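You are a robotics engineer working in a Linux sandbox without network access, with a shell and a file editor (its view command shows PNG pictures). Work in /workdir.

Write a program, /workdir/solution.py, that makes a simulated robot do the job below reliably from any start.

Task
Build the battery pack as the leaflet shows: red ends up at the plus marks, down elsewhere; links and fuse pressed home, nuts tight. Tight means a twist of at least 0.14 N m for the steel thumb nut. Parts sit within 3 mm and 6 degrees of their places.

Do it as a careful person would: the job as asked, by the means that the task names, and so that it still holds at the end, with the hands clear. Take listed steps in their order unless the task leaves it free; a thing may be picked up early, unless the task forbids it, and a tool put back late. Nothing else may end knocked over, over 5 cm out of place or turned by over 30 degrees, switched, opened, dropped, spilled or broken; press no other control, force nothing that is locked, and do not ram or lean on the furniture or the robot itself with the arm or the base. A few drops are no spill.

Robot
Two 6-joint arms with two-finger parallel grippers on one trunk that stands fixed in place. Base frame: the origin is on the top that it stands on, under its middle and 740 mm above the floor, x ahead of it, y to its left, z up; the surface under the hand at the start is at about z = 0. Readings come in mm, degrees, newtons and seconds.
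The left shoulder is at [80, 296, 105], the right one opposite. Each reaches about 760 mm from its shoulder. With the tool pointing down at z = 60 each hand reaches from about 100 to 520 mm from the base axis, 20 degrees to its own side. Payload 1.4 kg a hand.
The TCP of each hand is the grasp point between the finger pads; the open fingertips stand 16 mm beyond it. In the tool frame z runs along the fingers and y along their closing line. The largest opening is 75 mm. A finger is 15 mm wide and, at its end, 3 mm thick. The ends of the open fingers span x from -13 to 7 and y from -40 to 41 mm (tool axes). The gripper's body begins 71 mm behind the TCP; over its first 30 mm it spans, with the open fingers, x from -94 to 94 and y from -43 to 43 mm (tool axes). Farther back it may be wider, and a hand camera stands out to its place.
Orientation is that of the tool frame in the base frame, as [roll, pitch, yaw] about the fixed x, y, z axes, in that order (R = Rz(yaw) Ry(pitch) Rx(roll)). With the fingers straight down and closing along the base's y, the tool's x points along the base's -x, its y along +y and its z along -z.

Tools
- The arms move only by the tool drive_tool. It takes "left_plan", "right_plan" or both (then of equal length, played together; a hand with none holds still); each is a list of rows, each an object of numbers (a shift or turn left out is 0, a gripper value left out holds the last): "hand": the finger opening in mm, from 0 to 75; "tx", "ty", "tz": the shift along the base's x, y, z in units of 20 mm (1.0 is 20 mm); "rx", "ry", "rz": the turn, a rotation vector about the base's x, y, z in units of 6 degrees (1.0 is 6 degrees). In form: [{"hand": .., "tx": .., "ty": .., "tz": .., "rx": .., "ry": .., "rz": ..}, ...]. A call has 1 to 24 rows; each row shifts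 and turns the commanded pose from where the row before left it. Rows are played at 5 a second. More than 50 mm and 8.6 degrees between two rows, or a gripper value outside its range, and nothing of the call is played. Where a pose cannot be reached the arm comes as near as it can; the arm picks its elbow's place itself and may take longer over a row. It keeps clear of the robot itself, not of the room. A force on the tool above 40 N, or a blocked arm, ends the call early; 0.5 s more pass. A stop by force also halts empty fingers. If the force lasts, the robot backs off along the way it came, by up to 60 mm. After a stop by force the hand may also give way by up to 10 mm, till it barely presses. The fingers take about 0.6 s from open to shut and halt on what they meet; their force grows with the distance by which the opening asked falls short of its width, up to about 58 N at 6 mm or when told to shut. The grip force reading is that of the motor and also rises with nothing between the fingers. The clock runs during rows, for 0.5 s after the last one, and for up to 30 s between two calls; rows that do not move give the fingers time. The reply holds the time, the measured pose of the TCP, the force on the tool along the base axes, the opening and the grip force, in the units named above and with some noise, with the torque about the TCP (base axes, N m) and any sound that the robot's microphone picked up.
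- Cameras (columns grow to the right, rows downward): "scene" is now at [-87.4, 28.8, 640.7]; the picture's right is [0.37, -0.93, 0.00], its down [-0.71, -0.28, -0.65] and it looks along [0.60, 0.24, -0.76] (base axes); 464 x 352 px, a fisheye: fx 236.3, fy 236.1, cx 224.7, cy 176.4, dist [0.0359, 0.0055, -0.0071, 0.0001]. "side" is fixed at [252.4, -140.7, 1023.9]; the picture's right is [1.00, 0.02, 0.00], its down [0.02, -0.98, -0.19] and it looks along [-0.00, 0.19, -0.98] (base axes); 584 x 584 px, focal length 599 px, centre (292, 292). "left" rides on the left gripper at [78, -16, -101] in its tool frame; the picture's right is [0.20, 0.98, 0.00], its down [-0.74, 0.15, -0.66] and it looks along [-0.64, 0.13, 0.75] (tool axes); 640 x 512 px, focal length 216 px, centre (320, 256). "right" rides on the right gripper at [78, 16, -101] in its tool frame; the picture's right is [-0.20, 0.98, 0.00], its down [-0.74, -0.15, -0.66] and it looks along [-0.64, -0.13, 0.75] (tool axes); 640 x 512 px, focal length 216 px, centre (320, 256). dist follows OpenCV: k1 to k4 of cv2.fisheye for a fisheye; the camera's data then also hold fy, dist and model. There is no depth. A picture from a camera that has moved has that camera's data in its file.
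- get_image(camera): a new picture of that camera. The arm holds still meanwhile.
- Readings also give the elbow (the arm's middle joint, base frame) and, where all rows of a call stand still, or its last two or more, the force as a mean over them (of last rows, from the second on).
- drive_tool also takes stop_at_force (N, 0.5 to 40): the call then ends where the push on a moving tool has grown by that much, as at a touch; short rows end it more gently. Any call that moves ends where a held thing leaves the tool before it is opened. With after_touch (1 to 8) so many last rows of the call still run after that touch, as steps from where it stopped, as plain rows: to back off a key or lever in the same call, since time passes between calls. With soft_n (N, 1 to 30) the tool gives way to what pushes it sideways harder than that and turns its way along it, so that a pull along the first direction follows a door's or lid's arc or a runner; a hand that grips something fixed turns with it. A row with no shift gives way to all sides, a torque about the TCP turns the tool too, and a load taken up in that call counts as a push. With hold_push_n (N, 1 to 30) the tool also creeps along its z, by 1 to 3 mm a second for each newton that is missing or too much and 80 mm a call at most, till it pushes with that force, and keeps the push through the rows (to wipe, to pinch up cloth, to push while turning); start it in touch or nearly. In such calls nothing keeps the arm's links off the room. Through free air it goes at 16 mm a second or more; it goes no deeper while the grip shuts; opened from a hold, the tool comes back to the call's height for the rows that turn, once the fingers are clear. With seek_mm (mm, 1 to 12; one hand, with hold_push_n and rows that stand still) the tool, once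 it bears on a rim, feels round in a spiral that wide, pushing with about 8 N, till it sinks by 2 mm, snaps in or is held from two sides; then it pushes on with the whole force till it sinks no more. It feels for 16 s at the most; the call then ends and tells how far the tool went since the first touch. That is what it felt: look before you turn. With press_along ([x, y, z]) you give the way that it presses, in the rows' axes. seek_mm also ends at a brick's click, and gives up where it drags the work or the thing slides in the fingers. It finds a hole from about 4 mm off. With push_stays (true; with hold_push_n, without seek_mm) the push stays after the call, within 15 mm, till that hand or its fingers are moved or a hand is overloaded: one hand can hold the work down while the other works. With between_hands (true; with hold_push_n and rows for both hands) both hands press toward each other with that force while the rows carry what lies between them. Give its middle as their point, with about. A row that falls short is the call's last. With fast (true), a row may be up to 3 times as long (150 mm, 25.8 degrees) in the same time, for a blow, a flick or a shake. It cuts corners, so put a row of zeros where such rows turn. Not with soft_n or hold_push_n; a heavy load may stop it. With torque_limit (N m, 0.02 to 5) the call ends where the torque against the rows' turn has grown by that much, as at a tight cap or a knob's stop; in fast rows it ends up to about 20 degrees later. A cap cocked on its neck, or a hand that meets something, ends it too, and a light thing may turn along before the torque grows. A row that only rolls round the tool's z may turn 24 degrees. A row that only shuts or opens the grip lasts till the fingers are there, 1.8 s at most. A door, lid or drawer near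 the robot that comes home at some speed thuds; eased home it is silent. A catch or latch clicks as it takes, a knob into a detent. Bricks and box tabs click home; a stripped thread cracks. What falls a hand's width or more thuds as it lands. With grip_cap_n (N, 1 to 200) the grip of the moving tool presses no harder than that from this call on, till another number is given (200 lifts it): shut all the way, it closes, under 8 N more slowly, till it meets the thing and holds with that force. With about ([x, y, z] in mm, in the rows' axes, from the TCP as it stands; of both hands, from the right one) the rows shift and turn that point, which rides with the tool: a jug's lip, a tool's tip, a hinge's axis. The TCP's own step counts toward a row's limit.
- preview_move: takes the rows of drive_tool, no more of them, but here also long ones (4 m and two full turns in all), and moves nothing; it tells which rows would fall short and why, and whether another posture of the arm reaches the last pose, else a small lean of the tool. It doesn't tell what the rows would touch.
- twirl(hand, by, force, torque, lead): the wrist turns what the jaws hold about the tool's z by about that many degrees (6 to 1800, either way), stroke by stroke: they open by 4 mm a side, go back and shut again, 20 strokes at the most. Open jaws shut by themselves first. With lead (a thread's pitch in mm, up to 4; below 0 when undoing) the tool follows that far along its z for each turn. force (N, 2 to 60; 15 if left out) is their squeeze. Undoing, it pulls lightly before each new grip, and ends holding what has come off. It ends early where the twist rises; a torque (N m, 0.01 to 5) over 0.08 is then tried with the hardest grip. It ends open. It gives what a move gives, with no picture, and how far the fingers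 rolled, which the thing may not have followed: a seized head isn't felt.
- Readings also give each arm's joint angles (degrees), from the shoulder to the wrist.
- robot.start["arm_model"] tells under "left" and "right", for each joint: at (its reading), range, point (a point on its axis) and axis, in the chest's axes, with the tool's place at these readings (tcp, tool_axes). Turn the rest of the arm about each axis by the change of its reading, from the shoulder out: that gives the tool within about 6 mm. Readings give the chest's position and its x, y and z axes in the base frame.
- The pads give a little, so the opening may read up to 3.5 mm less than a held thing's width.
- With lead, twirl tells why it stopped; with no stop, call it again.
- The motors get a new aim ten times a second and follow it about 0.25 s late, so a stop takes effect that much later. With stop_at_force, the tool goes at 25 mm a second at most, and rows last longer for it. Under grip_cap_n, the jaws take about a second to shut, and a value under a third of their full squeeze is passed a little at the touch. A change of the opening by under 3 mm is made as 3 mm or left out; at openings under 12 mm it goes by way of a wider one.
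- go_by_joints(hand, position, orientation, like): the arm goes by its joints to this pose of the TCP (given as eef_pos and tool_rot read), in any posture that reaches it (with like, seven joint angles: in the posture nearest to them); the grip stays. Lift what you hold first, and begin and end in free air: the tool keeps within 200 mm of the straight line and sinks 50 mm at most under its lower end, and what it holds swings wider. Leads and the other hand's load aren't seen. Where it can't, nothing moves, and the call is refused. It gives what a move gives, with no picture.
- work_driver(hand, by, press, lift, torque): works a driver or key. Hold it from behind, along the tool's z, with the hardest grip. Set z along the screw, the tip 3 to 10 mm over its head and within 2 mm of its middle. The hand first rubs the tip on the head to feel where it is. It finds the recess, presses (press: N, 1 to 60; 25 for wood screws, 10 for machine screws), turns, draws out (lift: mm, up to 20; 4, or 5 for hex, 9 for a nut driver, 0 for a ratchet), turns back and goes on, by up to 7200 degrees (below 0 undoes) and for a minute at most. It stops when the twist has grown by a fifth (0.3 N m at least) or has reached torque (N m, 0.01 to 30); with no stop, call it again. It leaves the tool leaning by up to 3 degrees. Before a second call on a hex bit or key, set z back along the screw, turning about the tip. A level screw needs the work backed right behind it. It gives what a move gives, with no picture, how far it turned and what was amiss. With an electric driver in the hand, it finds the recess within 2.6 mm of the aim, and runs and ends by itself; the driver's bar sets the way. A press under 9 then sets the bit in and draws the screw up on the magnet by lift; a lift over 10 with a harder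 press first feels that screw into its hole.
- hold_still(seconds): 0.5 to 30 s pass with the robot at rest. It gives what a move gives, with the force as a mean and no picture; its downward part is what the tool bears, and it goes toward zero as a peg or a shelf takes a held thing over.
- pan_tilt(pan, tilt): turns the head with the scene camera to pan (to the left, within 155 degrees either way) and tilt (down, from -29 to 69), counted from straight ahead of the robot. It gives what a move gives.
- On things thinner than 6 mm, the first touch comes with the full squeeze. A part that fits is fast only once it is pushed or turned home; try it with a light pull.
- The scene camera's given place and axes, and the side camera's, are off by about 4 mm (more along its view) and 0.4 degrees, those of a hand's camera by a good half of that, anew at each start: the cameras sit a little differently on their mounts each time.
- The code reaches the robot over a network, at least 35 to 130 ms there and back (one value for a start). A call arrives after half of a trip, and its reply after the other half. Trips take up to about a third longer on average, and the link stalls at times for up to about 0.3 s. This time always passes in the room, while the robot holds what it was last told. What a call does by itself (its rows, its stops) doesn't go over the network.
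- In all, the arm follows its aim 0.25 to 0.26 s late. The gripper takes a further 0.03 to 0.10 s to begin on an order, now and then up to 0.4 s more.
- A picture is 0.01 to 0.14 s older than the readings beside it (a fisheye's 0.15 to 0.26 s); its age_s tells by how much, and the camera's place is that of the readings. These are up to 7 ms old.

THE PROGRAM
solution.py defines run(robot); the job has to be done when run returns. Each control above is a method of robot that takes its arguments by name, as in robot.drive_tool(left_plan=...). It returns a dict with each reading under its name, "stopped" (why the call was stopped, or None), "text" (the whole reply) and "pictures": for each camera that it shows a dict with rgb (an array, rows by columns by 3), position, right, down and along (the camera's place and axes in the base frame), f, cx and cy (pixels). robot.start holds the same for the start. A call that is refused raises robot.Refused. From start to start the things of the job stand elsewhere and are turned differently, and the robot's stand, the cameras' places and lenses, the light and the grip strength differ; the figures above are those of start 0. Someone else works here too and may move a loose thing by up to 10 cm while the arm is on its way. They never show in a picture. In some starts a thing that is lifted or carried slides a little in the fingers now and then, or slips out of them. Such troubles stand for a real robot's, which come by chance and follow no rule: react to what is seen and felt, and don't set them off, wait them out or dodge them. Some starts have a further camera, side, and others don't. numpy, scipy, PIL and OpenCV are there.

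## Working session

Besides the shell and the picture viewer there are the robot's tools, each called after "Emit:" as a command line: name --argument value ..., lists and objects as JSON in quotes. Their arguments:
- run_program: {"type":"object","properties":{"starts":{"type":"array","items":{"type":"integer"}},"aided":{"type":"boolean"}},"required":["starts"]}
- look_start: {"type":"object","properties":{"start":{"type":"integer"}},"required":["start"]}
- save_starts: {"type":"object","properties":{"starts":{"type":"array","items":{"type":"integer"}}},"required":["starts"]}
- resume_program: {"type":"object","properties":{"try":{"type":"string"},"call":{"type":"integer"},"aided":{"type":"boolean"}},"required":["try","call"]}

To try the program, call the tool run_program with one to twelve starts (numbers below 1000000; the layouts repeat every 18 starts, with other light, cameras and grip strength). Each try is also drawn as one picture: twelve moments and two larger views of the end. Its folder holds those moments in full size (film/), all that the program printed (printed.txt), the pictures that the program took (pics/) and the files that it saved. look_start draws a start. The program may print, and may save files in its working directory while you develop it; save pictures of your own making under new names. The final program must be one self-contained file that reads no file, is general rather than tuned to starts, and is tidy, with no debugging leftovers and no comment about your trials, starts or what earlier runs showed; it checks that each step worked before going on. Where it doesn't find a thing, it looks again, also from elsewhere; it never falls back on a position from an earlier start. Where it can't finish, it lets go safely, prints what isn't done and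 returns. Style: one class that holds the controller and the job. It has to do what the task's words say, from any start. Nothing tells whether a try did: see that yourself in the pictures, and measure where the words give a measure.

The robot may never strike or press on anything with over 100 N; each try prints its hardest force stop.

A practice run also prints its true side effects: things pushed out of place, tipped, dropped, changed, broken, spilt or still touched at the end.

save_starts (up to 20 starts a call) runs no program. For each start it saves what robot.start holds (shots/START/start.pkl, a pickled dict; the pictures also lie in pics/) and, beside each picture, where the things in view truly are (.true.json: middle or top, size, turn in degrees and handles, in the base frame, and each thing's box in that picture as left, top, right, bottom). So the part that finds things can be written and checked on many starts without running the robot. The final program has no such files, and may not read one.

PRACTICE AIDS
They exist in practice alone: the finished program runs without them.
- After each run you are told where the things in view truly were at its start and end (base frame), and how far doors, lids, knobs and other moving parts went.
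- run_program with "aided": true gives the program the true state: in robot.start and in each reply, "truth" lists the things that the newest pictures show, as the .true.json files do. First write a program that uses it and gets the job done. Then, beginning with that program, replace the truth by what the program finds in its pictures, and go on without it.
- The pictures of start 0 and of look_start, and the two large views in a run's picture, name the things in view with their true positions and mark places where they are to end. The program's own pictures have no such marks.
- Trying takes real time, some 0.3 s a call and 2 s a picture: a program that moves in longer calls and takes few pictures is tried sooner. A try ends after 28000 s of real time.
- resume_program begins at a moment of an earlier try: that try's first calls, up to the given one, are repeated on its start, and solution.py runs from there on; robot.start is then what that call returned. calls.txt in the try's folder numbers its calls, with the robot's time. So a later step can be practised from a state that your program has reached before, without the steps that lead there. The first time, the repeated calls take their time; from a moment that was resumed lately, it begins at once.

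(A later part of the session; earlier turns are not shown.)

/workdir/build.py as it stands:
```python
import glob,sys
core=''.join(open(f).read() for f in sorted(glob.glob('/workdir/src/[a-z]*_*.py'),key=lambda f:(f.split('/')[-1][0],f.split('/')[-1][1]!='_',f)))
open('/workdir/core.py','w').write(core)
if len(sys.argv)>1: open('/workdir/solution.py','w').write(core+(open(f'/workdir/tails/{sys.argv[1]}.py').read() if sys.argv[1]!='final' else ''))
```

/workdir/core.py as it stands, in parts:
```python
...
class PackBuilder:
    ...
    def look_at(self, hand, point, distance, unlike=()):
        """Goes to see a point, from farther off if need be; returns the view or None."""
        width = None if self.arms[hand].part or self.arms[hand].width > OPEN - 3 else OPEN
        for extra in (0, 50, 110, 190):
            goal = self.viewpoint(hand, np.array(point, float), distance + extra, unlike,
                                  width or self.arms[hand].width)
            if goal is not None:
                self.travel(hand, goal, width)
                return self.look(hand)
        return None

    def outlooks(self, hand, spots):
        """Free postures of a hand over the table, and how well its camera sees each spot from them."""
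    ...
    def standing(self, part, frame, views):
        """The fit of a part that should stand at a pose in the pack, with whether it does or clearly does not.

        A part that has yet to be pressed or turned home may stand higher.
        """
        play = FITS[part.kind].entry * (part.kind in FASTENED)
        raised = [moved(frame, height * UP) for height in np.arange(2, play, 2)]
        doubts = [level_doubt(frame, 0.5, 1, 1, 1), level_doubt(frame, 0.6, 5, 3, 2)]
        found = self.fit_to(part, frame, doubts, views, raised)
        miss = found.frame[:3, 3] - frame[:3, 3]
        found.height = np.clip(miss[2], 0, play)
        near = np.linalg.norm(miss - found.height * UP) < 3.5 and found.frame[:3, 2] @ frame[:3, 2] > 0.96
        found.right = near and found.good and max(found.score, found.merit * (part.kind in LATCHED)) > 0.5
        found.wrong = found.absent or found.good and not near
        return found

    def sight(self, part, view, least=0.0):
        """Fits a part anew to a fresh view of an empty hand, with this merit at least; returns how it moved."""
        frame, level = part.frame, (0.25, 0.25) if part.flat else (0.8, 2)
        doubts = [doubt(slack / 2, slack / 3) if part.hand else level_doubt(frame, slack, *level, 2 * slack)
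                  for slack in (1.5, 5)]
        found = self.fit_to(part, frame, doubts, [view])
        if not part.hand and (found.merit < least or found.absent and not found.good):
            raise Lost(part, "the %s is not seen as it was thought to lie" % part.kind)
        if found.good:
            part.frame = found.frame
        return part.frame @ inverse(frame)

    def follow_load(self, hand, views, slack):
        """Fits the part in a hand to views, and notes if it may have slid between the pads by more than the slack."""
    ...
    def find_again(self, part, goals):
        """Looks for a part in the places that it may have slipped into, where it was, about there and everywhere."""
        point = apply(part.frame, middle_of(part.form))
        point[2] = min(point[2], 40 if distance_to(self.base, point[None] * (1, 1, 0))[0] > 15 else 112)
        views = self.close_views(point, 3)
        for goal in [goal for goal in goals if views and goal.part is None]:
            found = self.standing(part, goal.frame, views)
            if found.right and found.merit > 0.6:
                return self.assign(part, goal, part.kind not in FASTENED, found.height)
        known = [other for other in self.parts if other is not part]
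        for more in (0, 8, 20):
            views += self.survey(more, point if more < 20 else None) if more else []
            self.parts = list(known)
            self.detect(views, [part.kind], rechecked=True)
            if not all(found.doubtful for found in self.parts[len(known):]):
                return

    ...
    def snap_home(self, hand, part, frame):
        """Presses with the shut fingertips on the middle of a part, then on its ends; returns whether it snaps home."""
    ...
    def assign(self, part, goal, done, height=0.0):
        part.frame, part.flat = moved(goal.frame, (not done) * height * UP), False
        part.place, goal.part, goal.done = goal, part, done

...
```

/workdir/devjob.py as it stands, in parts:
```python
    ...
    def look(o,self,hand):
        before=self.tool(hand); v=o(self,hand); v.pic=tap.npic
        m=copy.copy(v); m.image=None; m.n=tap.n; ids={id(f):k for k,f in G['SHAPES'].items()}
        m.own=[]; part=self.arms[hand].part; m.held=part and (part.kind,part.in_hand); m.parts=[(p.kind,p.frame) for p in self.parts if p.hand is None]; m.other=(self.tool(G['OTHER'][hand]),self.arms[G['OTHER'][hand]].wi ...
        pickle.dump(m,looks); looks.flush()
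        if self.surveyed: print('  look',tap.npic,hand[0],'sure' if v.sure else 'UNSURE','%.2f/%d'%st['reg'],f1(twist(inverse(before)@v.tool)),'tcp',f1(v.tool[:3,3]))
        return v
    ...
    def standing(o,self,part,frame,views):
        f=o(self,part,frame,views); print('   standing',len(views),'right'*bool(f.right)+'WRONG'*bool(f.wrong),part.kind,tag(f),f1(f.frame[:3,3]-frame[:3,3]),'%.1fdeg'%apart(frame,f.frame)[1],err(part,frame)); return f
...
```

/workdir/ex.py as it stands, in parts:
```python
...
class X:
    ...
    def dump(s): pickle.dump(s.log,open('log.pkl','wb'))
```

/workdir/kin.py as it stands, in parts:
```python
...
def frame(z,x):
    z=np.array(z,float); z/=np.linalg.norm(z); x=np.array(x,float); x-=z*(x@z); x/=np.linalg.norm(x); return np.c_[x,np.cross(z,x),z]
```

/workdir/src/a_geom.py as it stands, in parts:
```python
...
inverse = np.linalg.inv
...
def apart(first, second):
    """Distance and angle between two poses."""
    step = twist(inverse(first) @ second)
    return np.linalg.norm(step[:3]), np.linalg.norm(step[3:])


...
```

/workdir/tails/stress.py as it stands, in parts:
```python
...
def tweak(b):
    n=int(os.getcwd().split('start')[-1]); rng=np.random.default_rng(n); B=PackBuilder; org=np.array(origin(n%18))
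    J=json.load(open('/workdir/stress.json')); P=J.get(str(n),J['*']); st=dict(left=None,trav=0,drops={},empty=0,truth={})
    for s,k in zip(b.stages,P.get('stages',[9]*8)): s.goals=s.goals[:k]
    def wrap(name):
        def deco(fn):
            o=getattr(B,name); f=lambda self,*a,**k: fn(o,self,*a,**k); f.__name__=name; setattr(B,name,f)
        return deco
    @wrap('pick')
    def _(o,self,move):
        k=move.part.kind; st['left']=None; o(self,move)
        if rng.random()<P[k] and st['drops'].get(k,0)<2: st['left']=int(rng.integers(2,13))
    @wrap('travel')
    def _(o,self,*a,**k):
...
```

```bash
cd /workdir && f(){ echo "== $1"; sed -n "$2" runs/039_start$1/out.txt | cut -c1-150 | grep -v "$3"; }; f 145 '288,299p' XXX; f 158 '330,398p' "^  look\|settle"; f 158 '1125,1143p' "^  look"; f 161 '258,274p' "^  look"; f 149 '612,650p' "^  look\|settle";  f 155 '662,693p' "^  look\|settle"; f 153 '1672,1712p' "^  look\|settle"
```

```text
== 145
   drive 324 {'hold_push_n': 3} None 1.3s went [0.6 0.0 1.0] F [-2.7 -3.4 6.4] w17.0 g58
  look 111 r sure 0.90/314 [0.0 0.1 0.2 0.1 0.1 -0.0] tcp [17.1 40.2 77.6]
   load e0.65/38 o0.43 slip [-0.0 0.0 -0.0 -0.0 0.0 0.0] w17.0 at [18.2 42.4 82.0] z [0.4 0.5] yaw -120.6 ERR [0.4 -0.4 -0.5]
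   drive 326 {} 24.0 1.7s went [0.2 -0.8 -2.2] F [-0.2 0.0 3.1] w24.0 g0
  look 112 r sure 0.93/288 [0.7 0.3 1.3 0.1 0.1 -0.0] tcp [18.4 41.4 103.3]
   standing 1 right cell e0.71/63 o0.40 [-0.0 -0.0 -0.1] 0.0deg ERR [0.0 0.0 -0.3]
== call 328 t=537 cell 2 cpu 82 MB 333
 plan 0.4s ('left', 'pick', 'tilt', 20, '[123.8 122.1 58.8]', 'cost 4.4', 'w18')
Trying anew: no clear way for the left hand.
== call 329 t=542 cell 2 cpu 86 MB 333
 plan 0.5s ('left', 'pick', 'tilt', 20, '[124.8 123.9 58.8]', 'cost 4.4', 'w18')
  look 113 l sure 0.84/369 [-0.6 -0.9 0.2 -0.2 0.1 0.2] tcp [123.2 123.9 93.2]
== 158
   sight cell OK e0.80/84 o0.56 moved [-0.1 0.0 0.1] 0.1deg ERR [0.4 -0.3 0.3]
   sight cell OK e0.84/91 o0.54 moved [-0.1 -0.0 0.0] 0.1deg ERR [0.3 -0.3 0.3]
   drive 415 {} 0.0 1.2s went [-0.7 0.9 -0.8] F [-0.6 -1.9 1.0] w17.2 g50
   drive 416 {} 27.0 0.8s went [0.3 -0.0 0.0] F [-1.3 0.5 0.6] w27.0 g0
   load e0.78/99 o0.73 slip [-0.4 0.0 -0.2 -0.0 -0.6 0.0] w17.2 at [-100.9 -142.6 164.7] z [54.3 16.0] yaw -68.2 ERR [-0.1 -0.5 0.7]
== call 419 t=624 cell 2 cpu 103 MB 333
 plan 0.2s ('right', 'fit_in', 'tilt', 35, '[18.0 -24.0 76.7]', 'cost 1.5', False)
   load e0.70/100 o0.73 slip [-0.0 0.0 -0.0 -0.0 -0.1 0.0] w16.9 at [18.0 -13.8 156.9] z [1.1 0.2] yaw -90.1 ERR [-0.3 -0.8 0.5]
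   load2 e0.86/189 o0.76 slip [-0.3 0.0 0.2 -0.0 -0.4 0.0] w16.9 at [18.0 -13.5 157.0] z [1.1 0.6] yaw -90.1 ERR [-0.3 -0.2 0.5]
   load2 e0.78/78 o0.25 slip [-0.0 -0.0 -0.0 0.0 -0.0 -0.0] w16.9 at [19.2 -14.5 94.0] z [0.2 0.1] yaw -90.2 ERR [0.3 -0.4 0.5]
   load2 e0.78/77 o0.26 slip [-0.0 -0.0 -0.0 0.0 0.0 -0.0] w16.9 at [18.7 -14.9 94.4] z [0.3 0.2] yaw -90.2 ERR [-0.1 0.2 -0.1]
   load2 e0.77/76 o0.26 slip [-0.0 -0.0 -0.0 0.0 0.0 -0.0] w16.9 at [18.8 -14.5 94.0] z [0.1 -0.1] yaw -90.1 ERR [-0.2 -0.6 0.5]
   load2 e0.78/81 o0.27 slip [-0.0 0.0 -0.0 -0.0 0.0 0.0] w16.9 at [17.9 -13.8 94.0] z [0.1 -0.0] yaw -90.0 ERR [-0.1 0.2 0.5]
   load2 e0.68/54 o0.24 slip [-0.0 -0.0 -0.0 0.0 -0.0 -0.0] w16.9 at [17.5 -13.8 86.6] z [0.1 -0.1] yaw -90.0 ERR [-0.4 0.1 0.1]
   drive 451 {'hold_push_n': 12} None 3.1s went [-0.5 -0.1 -7.9] F [0.8 -2.3 13.8] w16.9 g50
   drive 452 {'hold_push_n': 3} None 1.4s went [0.4 0.4 1.1] F [-3.1 -5.8 5.7] w16.9 g51
   load2 e0.73/55 o0.25 slip [-0.0 0.0 0.0 -0.0 0.0 0.0] w16.9 at [18.2 -13.7 82.1] z [0.0 1.0] yaw -90.1 ERR [0.2 -0.1 -0.4]
   drive 455 {} 24.0 1.9s went [-0.8 -0.3 -3.1] F [-1.0 -1.3 2.5] w23.9 g0
   standing 1 right cell e0.75/41 o0.30 [-0.1 0.0 -0.1] 0.1deg ERR [0.0 -1.0 -0.3]
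== call 457 t=661 cell 1 cpu 110 MB 333
 detect 20 views 2s ce[110 138 10]t
   TRUE [([19, -14, 61], 179), ([19, -15, 62], 179), ([18, -14, 61], 179)] EST [([142, 138, 15], 81)]
Trying anew: a cell had to be looked for again.
== 158
   load2 e0.91/60 o0.81 slip [0.0 0.0 -0.0 -0.0 0.0 -0.0] w19.2 at [-0.4 72.0 106.7] z [0.1 -0.1] yaw -45.3 
   load2 e0.88/65 o0.76 slip [-0.0 0.0 0.0 -0.0 -0.0 0.0] w19.2 at [0.0 71.9 102.4] z [-0.3 0.1] yaw -45.3 
   drive 1209 {} 25.0 1.5s went [-0.1 0.3 -0.4] F [-0.7 -0.2 1.7] w25.2 g0
   standing 1 right nut e0.85/79 o0.89 FAR [0.1 -0.0 4.6] 0.4deg 
== call 1211 t=1762 nut 1 cpu 235 MB 333
 plan 0.2s ('left', 'pick', 'tilt', -10, '[58.6 -195.0 30.4]', 'cost 7.4', 'w19')
   sight nut OK e0.51/83 o0.70 moved [-0.1 -0.0 0.0] 0.0deg 
   settle 1 [2.3 0.2 0.2] -> [-0.5 1.3 -2.1] 0.3deg
   settle 1 [-0.5 1.3 15.9] -> [-0.7 0.6 0.7] 0.2deg
   sight nut OK e0.65/82 o0.78 moved [0.2 -0.1 -0.0] 0.0deg 
   settle 6 [-0.5 0.9 13.6] -> [-2.2 0.0 -2.7] 0.5deg
Trying anew: the way to the nut is blocked.
== call 1226 t=1787 nut 1 cpu 236 MB 333
== 161
   standing 3 WRONG cell e0.06/144 o0.00 BAD [0.0 -0.0 -0.2] 0.1deg 
 detect 3 views 1s ce[133 29 0]
   TRUE [([133, 28, 33], 0)] EST [([133, 29, 33], 0)]
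== call 302 t=432 cell 3 cpu 69 MB 333
 plan 0.5s ('right', 'pick', 'tilt', 40, '[128.6 21.2 57.7]', 'cost 4.7', 'w18')
   sight cell OK e0.88/123 o0.84 moved [0.2 0.0 0.0] 0.0deg ERR [0.1 0.5 -0.4]
   settle 1 [-2.9 -0.9 1.6] -> [-0.7 -0.2 -1.5] 0.5deg
   settle 1 [-0.7 -0.2 16.5] -> [-0.5 -0.1 1.4] 0.3deg
   sight cell OK e0.89/118 o0.85 moved [-0.0 -0.0 -0.0] 0.0deg ERR [0.0 0.5 -0.4]
   settle 6 [-0.7 0.4 15.2] -> [-1.4 -0.0 -1.0] 0.5deg
   sight cell OK e0.81/112 o0.65 moved [-0.2 0.0 -0.0] 0.0deg ERR [-0.2 0.5 -0.4]
   settle 6 [0.1 -1.3 -1.0] -> [-0.1 -1.7 -3.1] 0.3deg
Trying anew: the way to the cell is blocked.
== call 322 t=458 cell 3 cpu 71 MB 333
== 149
   sight link OK e0.81/85 o0.95 moved [0.1 -0.0 0.0] 0.0deg ERR [0.2 -0.8 -0.6]
   drive 695 {} 0.0 1.8s went [-0.3 0.3 0.2] F [-0.2 -0.2 0.6] w47.0 g52
   load e0.95/61 o0.97 slip [-0.6 0.0 -0.4 0.0 -0.1 -0.0] w47.0 at [-108.5 -164.5 16.1] z [-29.2 49.3] yaw 30.6 ERR [-0.0 -1.7 -0.9]
   load e0.90/61 o0.98 slip [0.1 0.0 0.0 -0.0 0.0 0.0] w47.0 at [-108.2 -165.1 44.6] z [-29.2 49.3] yaw 30.6 ERR [0.3 -1.3 -0.4]
== call 698 t=951 link 3 cpu 141 MB 334
 plan 0.6s ('left', 'hand_over', 'tilt', -33, '[-53.0 -193.1 169.1]', 'cost 4.3', 'w13')
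   load e0.96/61 o0.97 slip [0.0 -0.0 0.0 -0.0 0.0 0.0] w47.0 at [-52.0 -199.9 158.0] z [-49.9 -0.0] yaw 108.8 ERR [1.2 -0.9 -1.5]
   sight link OK e0.84/49 o0.95 FAR moved [0.1 0.8 1.0] 0.3deg ERR [1.3 -0.1 -0.5]
   sight link OK e0.94/54 o0.96 moved [-0.1 -0.1 -0.1] 0.1deg ERR [1.2 -0.2 -0.7]
   sight link OK e0.96/37 o0.97 moved [0.0 0.1 0.1] 0.0deg ERR [1.3 -0.1 -0.5]
   drive 717 {} 0.0 1.0s went [0.6 -0.8 -0.2] F [-1.6 0.8 1.6] w12.0 g52
   drive 718 {} 56.6 1.0s went [0.2 0.1 0.6] F [-2.2 2.4 -1.4] w57.0 g0
   load e0.92/42 o0.89 FAR slip [-0.3 -0.0 -1.3 -0.0 0.6 -0.0] w12.0 at [-52.7 -199.3 159.6] z [-50.1 0.3] yaw 108.2 ERR [0.5 -0.3 0.0]
== call 721 t=986 link 3 cpu 143 MB 334
 plan 0.2s ('right', 'put_down', 'tilt', 5, '[-170.0 -150.0 28.3]', 'cost inf', False)
   load e0.87/42 o0.96 slip [-0.0 0.1 0.0 -0.0 -0.0 0.1] w12.0 at [-170.4 -151.0 43.3] z [6.9 13.3] yaw 60.1 ERR [-0.3 0.2 0.2]
   load2 e0.91/66 o0.93 slip [-0.1 0.0 0.1 0.0 -0.3 0.0] w12.0 at [-170.2 -150.9 43.1] z [6.7 13.0] yaw 60.1 ERR [-0.1 0.3 0.0]
   load2 e0.79/63 o0.92 slip [0.0 0.0 -0.0 0.0 -0.0 0.0] w12.0 at [-172.4 -153.2 14.9] z [8.0 13.4] yaw 59.8 ERR [-0.3 -0.0 -0.2]
   drive 732 {} 21.8 1.4s went [-0.0 0.0 0.3] F [-0.2 -0.6 -0.4] w22.0 g0
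Trying anew: the link was left as it hung.
== 155
   standing 1 right link e0.76/68 o0.96 [0.1 0.1 0.2] 0.1deg ERR [-1.0 1.0 -1.1]
 plan 0.1s ('left', 'pick', 'tilt', 10, '[0.0 43.0 101.6]', 'cost 2.8', 'w48')
   sight link OK e0.94/74 o0.96 moved [0.4 -0.5 0.1] 0.1deg ERR [-0.6 0.5 -0.5]
   sight link OK e0.91/70 o0.96 moved [0.1 -0.1 0.1] 0.1deg ERR [-0.5 0.4 -0.4]
   sight link OK e0.92/65 o0.97 moved [0.1 0.1 0.1] 0.3deg ERR [-0.4 0.5 -0.4]
   drive 709 {} 0.0 1.5s went [-0.1 -0.3 -0.0] F [-0.3 -0.6 0.4] w46.6 g57
   load e0.92/48 o0.95 slip [-0.0 -0.0 -0.0 0.0 -0.0 -0.0] w46.6 at [0.7 41.2 82.5] z [0.0 -0.1] yaw -0.0 ERR [0.7 0.2 -0.6]
   load e0.92/61 o0.95 slip [0.0 -0.0 0.0 0.0 -0.1 -0.0] w46.6 at [0.4 41.9 113.2] z [0.1 -0.1] yaw 0.0 ERR [0.4 -0.1 -0.9]
== call 712 t=1068 link 4 cpu 144 MB 333
 plan 0.2s ('left', 'put_down', 'tilt', 5, '[-190.0 -60.0 29.2]', 'cost inf', False)
   load e0.96/68 o0.90 slip [-0.0 -0.0 -0.0 0.0 -0.0 -0.0] w46.6 at [-191.4 -58.2 45.0] z [2.5 -4.5] yaw 30.1 ERR [-0.3 -0.2 -0.1]
   load2 e0.88/121 o0.86 slip [-0.1 -0.0 0.1 0.0 -0.2 0.0] w46.6 at [-191.3 -58.4 44.8] z [2.3 -4.3] yaw 30.1 ERR [-0.3 -0.4 -0.3]
   load2 e0.93/117 o0.88 slip [-0.0 0.0 0.0 0.0 -0.0 -0.0] w46.6 at [-191.4 -58.0 11.9] z [2.4 -4.5] yaw 30.2 ERR [-0.4 -0.1 -0.2]
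   drive 725 {} 56.6 1.0s went [0.1 0.3 -0.6] F [-0.9 0.7 0.7] w56.7 g0
Trying anew: the link was left as it hung.
== 153
   drive 2110 {'hold_push_n': 30} None 3.1s went [-1.6 -1.6 -8.8] F [-3.1 -3.1 31.3] w4.2 g55
   drive 2111 {'hold_push_n': 3} None 1.3s went [2.1 1.3 8.5] F [-4.3 -3.4 5.5] w4.2 g55
   load2 e0.77/27 o0.22 slip [-0.0 0.0 -0.0 0.0 -0.0 0.0] w4.2 at [0.2 -37.8 111.0] z [-0.8 -0.4] yaw 89.5 
   drive 2114 {} 11.4 3.1s went [0.0 0.3 1.0] F [-0.3 0.7 -0.4] w11.2 g0
   standing 1 right fuse e0.67/74 o0.52 FAR [0.0 -0.0 6.0] 0.1deg 
== call 2116 t=3542 fuse 0 cpu 572
 FASTEN
   drive 2123 {} 0.0 1.1s went [-0.1 0.8 -0.4] F [-3.0 3.4 -2.6] w0.0 g42
   drive 2135 {'hold_push_n': 30} None 2.9s went [7.5 -8.6 -33.1] F [-0.1 2.6 25.5] w0.0 g42
   drive 2136 {'hold_push_n': 3} None 1.3s went [0.8 -0.5 7.8] F [-2.6 2.6 4.4] w0.0 g42
   drive 2150 {'hold_push_n': 22} None 2.9s went [2.7 -1.8 -18.3] F [-1.8 3.0 23.3] w0.0 g42
   drive 2151 {'hold_push_n': 3} None 1.4s went [0.7 -0.9 2.9] F [-1.6 3.5 3.1] w0.0 g42
   drive 2164 {'hold_push_n': 22} None 2.9s went [3.0 -2.4 -16.7] F [-1.8 2.8 22.9] w0.0 g42
   drive 2165 {'hold_push_n': 3} None 1.4s went [0.0 -0.1 3.1] F [-4.1 4.2 3.6] w0.0 g42
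   standing 1 WRONG fuse e0.13/67 o0.06 BAD [0.1 -0.0 0.0] 0.0deg 
Trying anew: the fuse does not sit in its place.
   standing 3  fuse e0.14/188 o0.30 BAD [0.1 0.1 0.0] 0.1deg 
 detect 3 views 1s fu[-4 -37 112]t
   TRUE [] EST [([-5, -36, 114], 19)]
== call 2174 t=3625 fuse 1 cpu 581 MB 501
 plan 0.1s ('left', 'pick', 'tilt', 35, '[-10.4 -31.4 131.4]', 'cost 3.4', 'w19')
```

```bash
cd /workdir && cat > /tmp/x.py <<'E'
import sys; sys.path.insert(0,'/workdir'); from ed import *
sub('e4_','''        for goal in [goal for goal in goals if views and goal.part is None]:
''','''        near = [goal for goal in goals if goal.part is None and np.hypot(*(goal.frame[:2, 3] - point[:2])) < 70]
        for goal in near if views else []:
''')
sub('e4_','''        self.look(hand)
        if self.snap_home(hand, part, goal.frame):
            self.assign(part, goal, True)
''','''        if not self.standing(part, goal.frame, [self.look(hand)]).wrong and self.snap_home(hand, part, goal.frame):
            self.assign(part, goal, True)
''')
sub('e4_','''        if found.good:
            part.frame = found.frame
        return part.frame @ inverse(frame)''','''        if found.good:
            part.frame = found.frame
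        if part.hand and apart(frame, part.frame)[1] > 60:
            part.in_hand = part.in_hand @ inverse(frame) @ part.frame
        return part.frame @ inverse(frame)''')
sub('e4_','''found.frame[:3, 2] @ frame[:3, 2] > 0.96
        found.right''','''found.frame[:3, 2] @ frame[:3, 2] > 0.96
        near = near and (part.kind != "board" or apart(found.frame, frame)[1] < 16)
        found.right''')
E
python /tmp/x.py && python build.py && grep -n "def apart" -A4 src/a_geom.py && awk 'length>120{print FILENAME": "FNR}' src/*.py; cat devjob.py | head -80
```

```text
78:def apart(first, second):
79-    """Distance and angle between two poses."""
80-    step = twist(inverse(first) @ second)
81-    return np.linalg.norm(step[:3]), np.linalg.norm(step[3:])
82-
"""dev instrumentation: logging, checkpoints (ck/N.pkl), view metadata (looks.pkl)"""
from devlog import *
import copy,json
def instrument(G,b,tap):
    np_=np; B=G['PackBuilder']; twist,inverse,apart=G['twist'],G['inverse'],G['apart']
    os.makedirs('ck',exist_ok=True); looks=open('looks.pkl','ab')
    f1=lambda a: '['+' '.join('%.1f'%x for x in np.ravel(a))+']'
    tilt=lambda T: int(round(np.degrees(np.arccos(np.clip(-T[2,2],-1,1)))*np.sign(-T[2,0]+1e-3)))
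    def wrap(name,fn):
        orig=getattr(B,name); setattr(B,name,lambda self,*a,**k: fn(orig,self,*a,**k))
    st=dict(depth=0)
    def advance(o,self,*a):
        state={k:v for k,v in vars(self).items() if k not in('robot','relays','reply')}
        pickle.dump(state,open('ck/%d.pkl'%tap.n,'wb')); print('== call',tap.n,'t=%.0f'%tap.t,a[0],len(a[1]),'cpu %.0f'%time.process_time(),'MB',__import__('resource').getrusage(0).ru_maxrss//1000)
        return o(self,*a)
    def fasten(o,self,goal):
        print('== call',tap.n,'t=%.0f'%tap.t,goal.part.kind,0,'cpu %.0f'%time.process_time()); print(' FASTEN'); return o(self,goal)
    def follow(o,self,hand,postures,*a,**k):
        r=o(self,hand,postures,*a,**k); d=apart(self.arms[hand].read,G['chain'](hand,postures[-1])[0])[0]
        if r=='held back' or d>12 and not r: print('   LAG %.0f'%d,r)
        return r
    def plan(o,self,parts,goals,*a,**k):
        t=time.process_time(); m=o(self,parts,goals,*a,**k)
        print(' plan %.1fs'%(time.process_time()-t),None if m is None else (m.hand,m.act.__name__,'tilt',tilt(m.tool),f1(m.tool[:3,3]),'cost %.1f'%m.cost,hasattr(m,'grip') and 'w%.0f'%m.grip.width+' awkward'*bool(np.any(getattr(m.grip,'off',0))))); return m
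    def look(o,self,hand):
        before=self.tool(hand); v=o(self,hand); v.pic=tap.npic
        m=copy.copy(v); m.image=None; m.n=tap.n; ids={id(f):k for k,f in G['SHAPES'].items()}
        m.own=[]; part=self.arms[hand].part; m.held=part and (part.kind,part.in_hand); m.parts=[(p.kind,p.frame) for p in self.parts if p.hand is None]; m.other=(self.tool(G['OTHER'][hand]),self.arms[G['OTHER'][hand]].width)
        pickle.dump(m,looks); looks.flush()
        if self.surveyed: print('  look',tap.npic,hand[0],'sure' if v.sure else 'UNSURE','%.2f/%d'%st['reg'],f1(twist(inverse(before)@v.tool)),'tcp',f1(v.tool[:3,3]))
        return v
    reg=G['register']
    def register(*a):
        f=reg(*a); st['reg']=(f.score,f.count); return f
    G['register']=register
    al=G['align']
    def align(*a):
        f=al(*a); st['al']=f; return f
    G['align']=align
    ov=G['overlap']
    def overlap(*a):
        f=ov(*a); st['ov']=f; return f
    G['overlap']=overlap
    rf=G['refit']
    def refit(*a):
        f=rf(*a); st['al']=f; st['ov']=2*f.merit-f.score; return f
    G['refit']=refit
    NAMES=dict(cell='lithium',holder='holder',link='link',spacer='spacer',board='board',nut='nut',fuse='fuse')
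    from util import origin
    org=np.array(origin(int(os.getcwd().split('start')[-1])%18))
    def err(part,frame):
        T=[t for t in (tap.last.get('truth') or []) if NAMES[part.kind] in t['name'] and 'centre' in t]
        if not T: return ''
        d=G['apply'](frame,G['middle_of'](part.form))-(np.array([t['centre'] for t in T])-org); k=np.linalg.norm(d,axis=1).argmin()
        return 'ERR '+f1(d[k]) if np.linalg.norm(d[k])<25 else ''
    tag=lambda f: 'e%.2f/%d o%.2f%s%s'%(f.score,f.count,st['ov'],' FAR'*bool(f.far),' BAD'*(not f.good))
    def standing(o,self,part,frame,views):
        f=o(self,part,frame,views); print('   standing',len(views),'right'*bool(f.right)+'WRONG'*bool(f.wrong),part.kind,tag(f),f1(f.frame[:3,3]-frame[:3,3]),'%.1fdeg'%apart(frame,f.frame)[1],err(part,frame)); return f
    def sight(o,self,part,view,*a,**k):
        old=part.frame; r=None
        try: r=o(self,part,view,*a,**k); return r
        finally: f=st['al']; print('   sight',part.kind,'OK' if r is not None else 'NO',tag(f),'moved',f1(f.frame[:3,3]-old[:3,3]),'%.1fdeg'%apart(old,f.frame)[1],err(part,part.frame))
    def follow_load(o,self,hand,views,*a,**k):
        part=self.arms[hand].part; old=part.in_hand; r=o(self,hand,views,*a,**k); f=st['al']; P=G['pose'](G['PAD_MIDDLE']); W=self.tool(hand)@part.in_hand
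        print('   load'+'2'*(len(views)>1),tag(f),'slip',f1(twist(inverse(P)@part.in_hand@inverse(old)@P)),'w%.1f'%self.arms[hand].width,'at',f1(W[:3,3]),'z',f1(W[:2,2]*57.3),'yaw %.1f'%np.degrees(np.arctan2(W[1,0],W[0,0])),err(part,W)); return r
    def tighten(o,self,hand,frame):
        r=o(self,hand,frame); print('   tight',r)
        if str(int(os.getcwd().split('start')[-1])) in json.load(open('/workdir/mix.json')).get('ramp',[]):
            for k in range(14):
                self.note(tap.drive_tool(**{hand+'_plan':[{'rz':-.4},{},{}]})); print('   ramp',k,tap.last[hand+'_torque'],tap.last[hand+'_ft_force'],tap.last[hand+'_tool_rot'][2])
        return r
    def roll(o,self,hand,frame,tool,rolls,*a,**k):
        R=self.tool(hand); r=o(self,hand,frame,tool,rolls,*a,**k)
        if k: print('   roll',len(rolls) and (rolls[0],rolls[-1]),k,'by %.0f'%G['angles'](self.tool(hand)[:3,:3]@R[:3,:3].T)[2],tap.last[hand+'_torque'],r)
        return r
    def settle(o,self,hand,tool,*a,**k):
        n=tap.n; e0=self.tool(hand)[:3,3]-tool[:3,3]; r=o(self,hand,tool,*a,**k)
        if tap.n>n: print('   settle',tap.n-n,f1(e0),'->',f1(self.tool(hand)[:3,3]-tool[:3,3]),'%.1fdeg'%apart(self.tool(hand),tool)[1])
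        return r
    def drive(o,self,hand,rows,**k):
```

```bash
cd /workdir && cat > /tmp/x.py <<'E'
import re,json
s=open('/workdir/tails/stress.py').read()
s=s.replace("""        if rng.random()<P[k] and st['drops'].get(k,0)<2: st['left']=int(rng.integers(2,13))
""","""        arm(k,1)
    def arm(k,w):
        if rng.random()<w*P.get(k,0) and st['drops'].get(k,0)<P.get('max',{}).get(k,2): st['left']=int(rng.integers(0,5) if rng.random()<.6 and k!='board' else rng.integers(3,13))
    @wrap('hand_over')
    def _(o,self,move):
        o(self,move); st['left']=None; arm(move.part.kind,.5)
""")
open('/workdir/tails/stress.py','w').write(s)
C={"cell":0.5,"max":{"cell":4},"stages":[4,4,0,0,0,0,0,0]}
J={"*":{"holder":0.5,"link":0.5,"spacer":0.3,"board":0.8,"nut":0.8,"fuse":0.8,"max":{"link":3,"nut":3,"holder":1},"stages":[0,0,1,3,2,1,2,1]}}
for n in (162,165,170,173): J[str(n)]=C
json.dump(J,open('/workdir/stress.json','w'))
E
python /tmp/x.py && (time python dry.py 0 2>&1 | tail -12 | cut -c1-200) && python build.py stress && rm -f resume.txt; df -h /workdir | tail -1; du -sh runs
```

```text
Lp9(2) L>10(1) Lp20(2) L>19(1) Lp20(2) L>19(1) Lp19(2) L>19(1) The battery pack is built.
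Lp0(4) Lx-62(4) R>19(-0) Rp35(5) Rx-61(4) L>9(-0) Rp40(5) Rx-55(4) L>19(-0) Lp0(5) Lx-54(4) R>19(0) The battery pack is built.
Lp9(2) L>10(1) The battery pack is built.
Rp20(5) Rx60(4) L>10(-0) Rp20(5) Rx51(4) L>9(-0) Lp21(5) Lx-35(4) R>9(0) Rp-30(8) Rx-47(5) L>10(0) The battery pack is built.
Rp19(2) R>19(1) Rp-10(6) Rv-10(5) Lp10(2) L>10(-0) The battery pack is built.
Rp14(7) Rv9(6) Lp19(2) L>20(-0) The battery pack is built.
Lp9(3) L>10(2) Rp9(3) R>9(2) The battery pack is built.
Rp0(6) Rx-49(5) L>19(0) The battery pack is built.
0 sim 1299 calls 531 cpu 54
/dev/vda        252G   22G   61G  27% /
20G	runs
real	0m54.761s
user	0m53.870s
sys	0m0.424s
```

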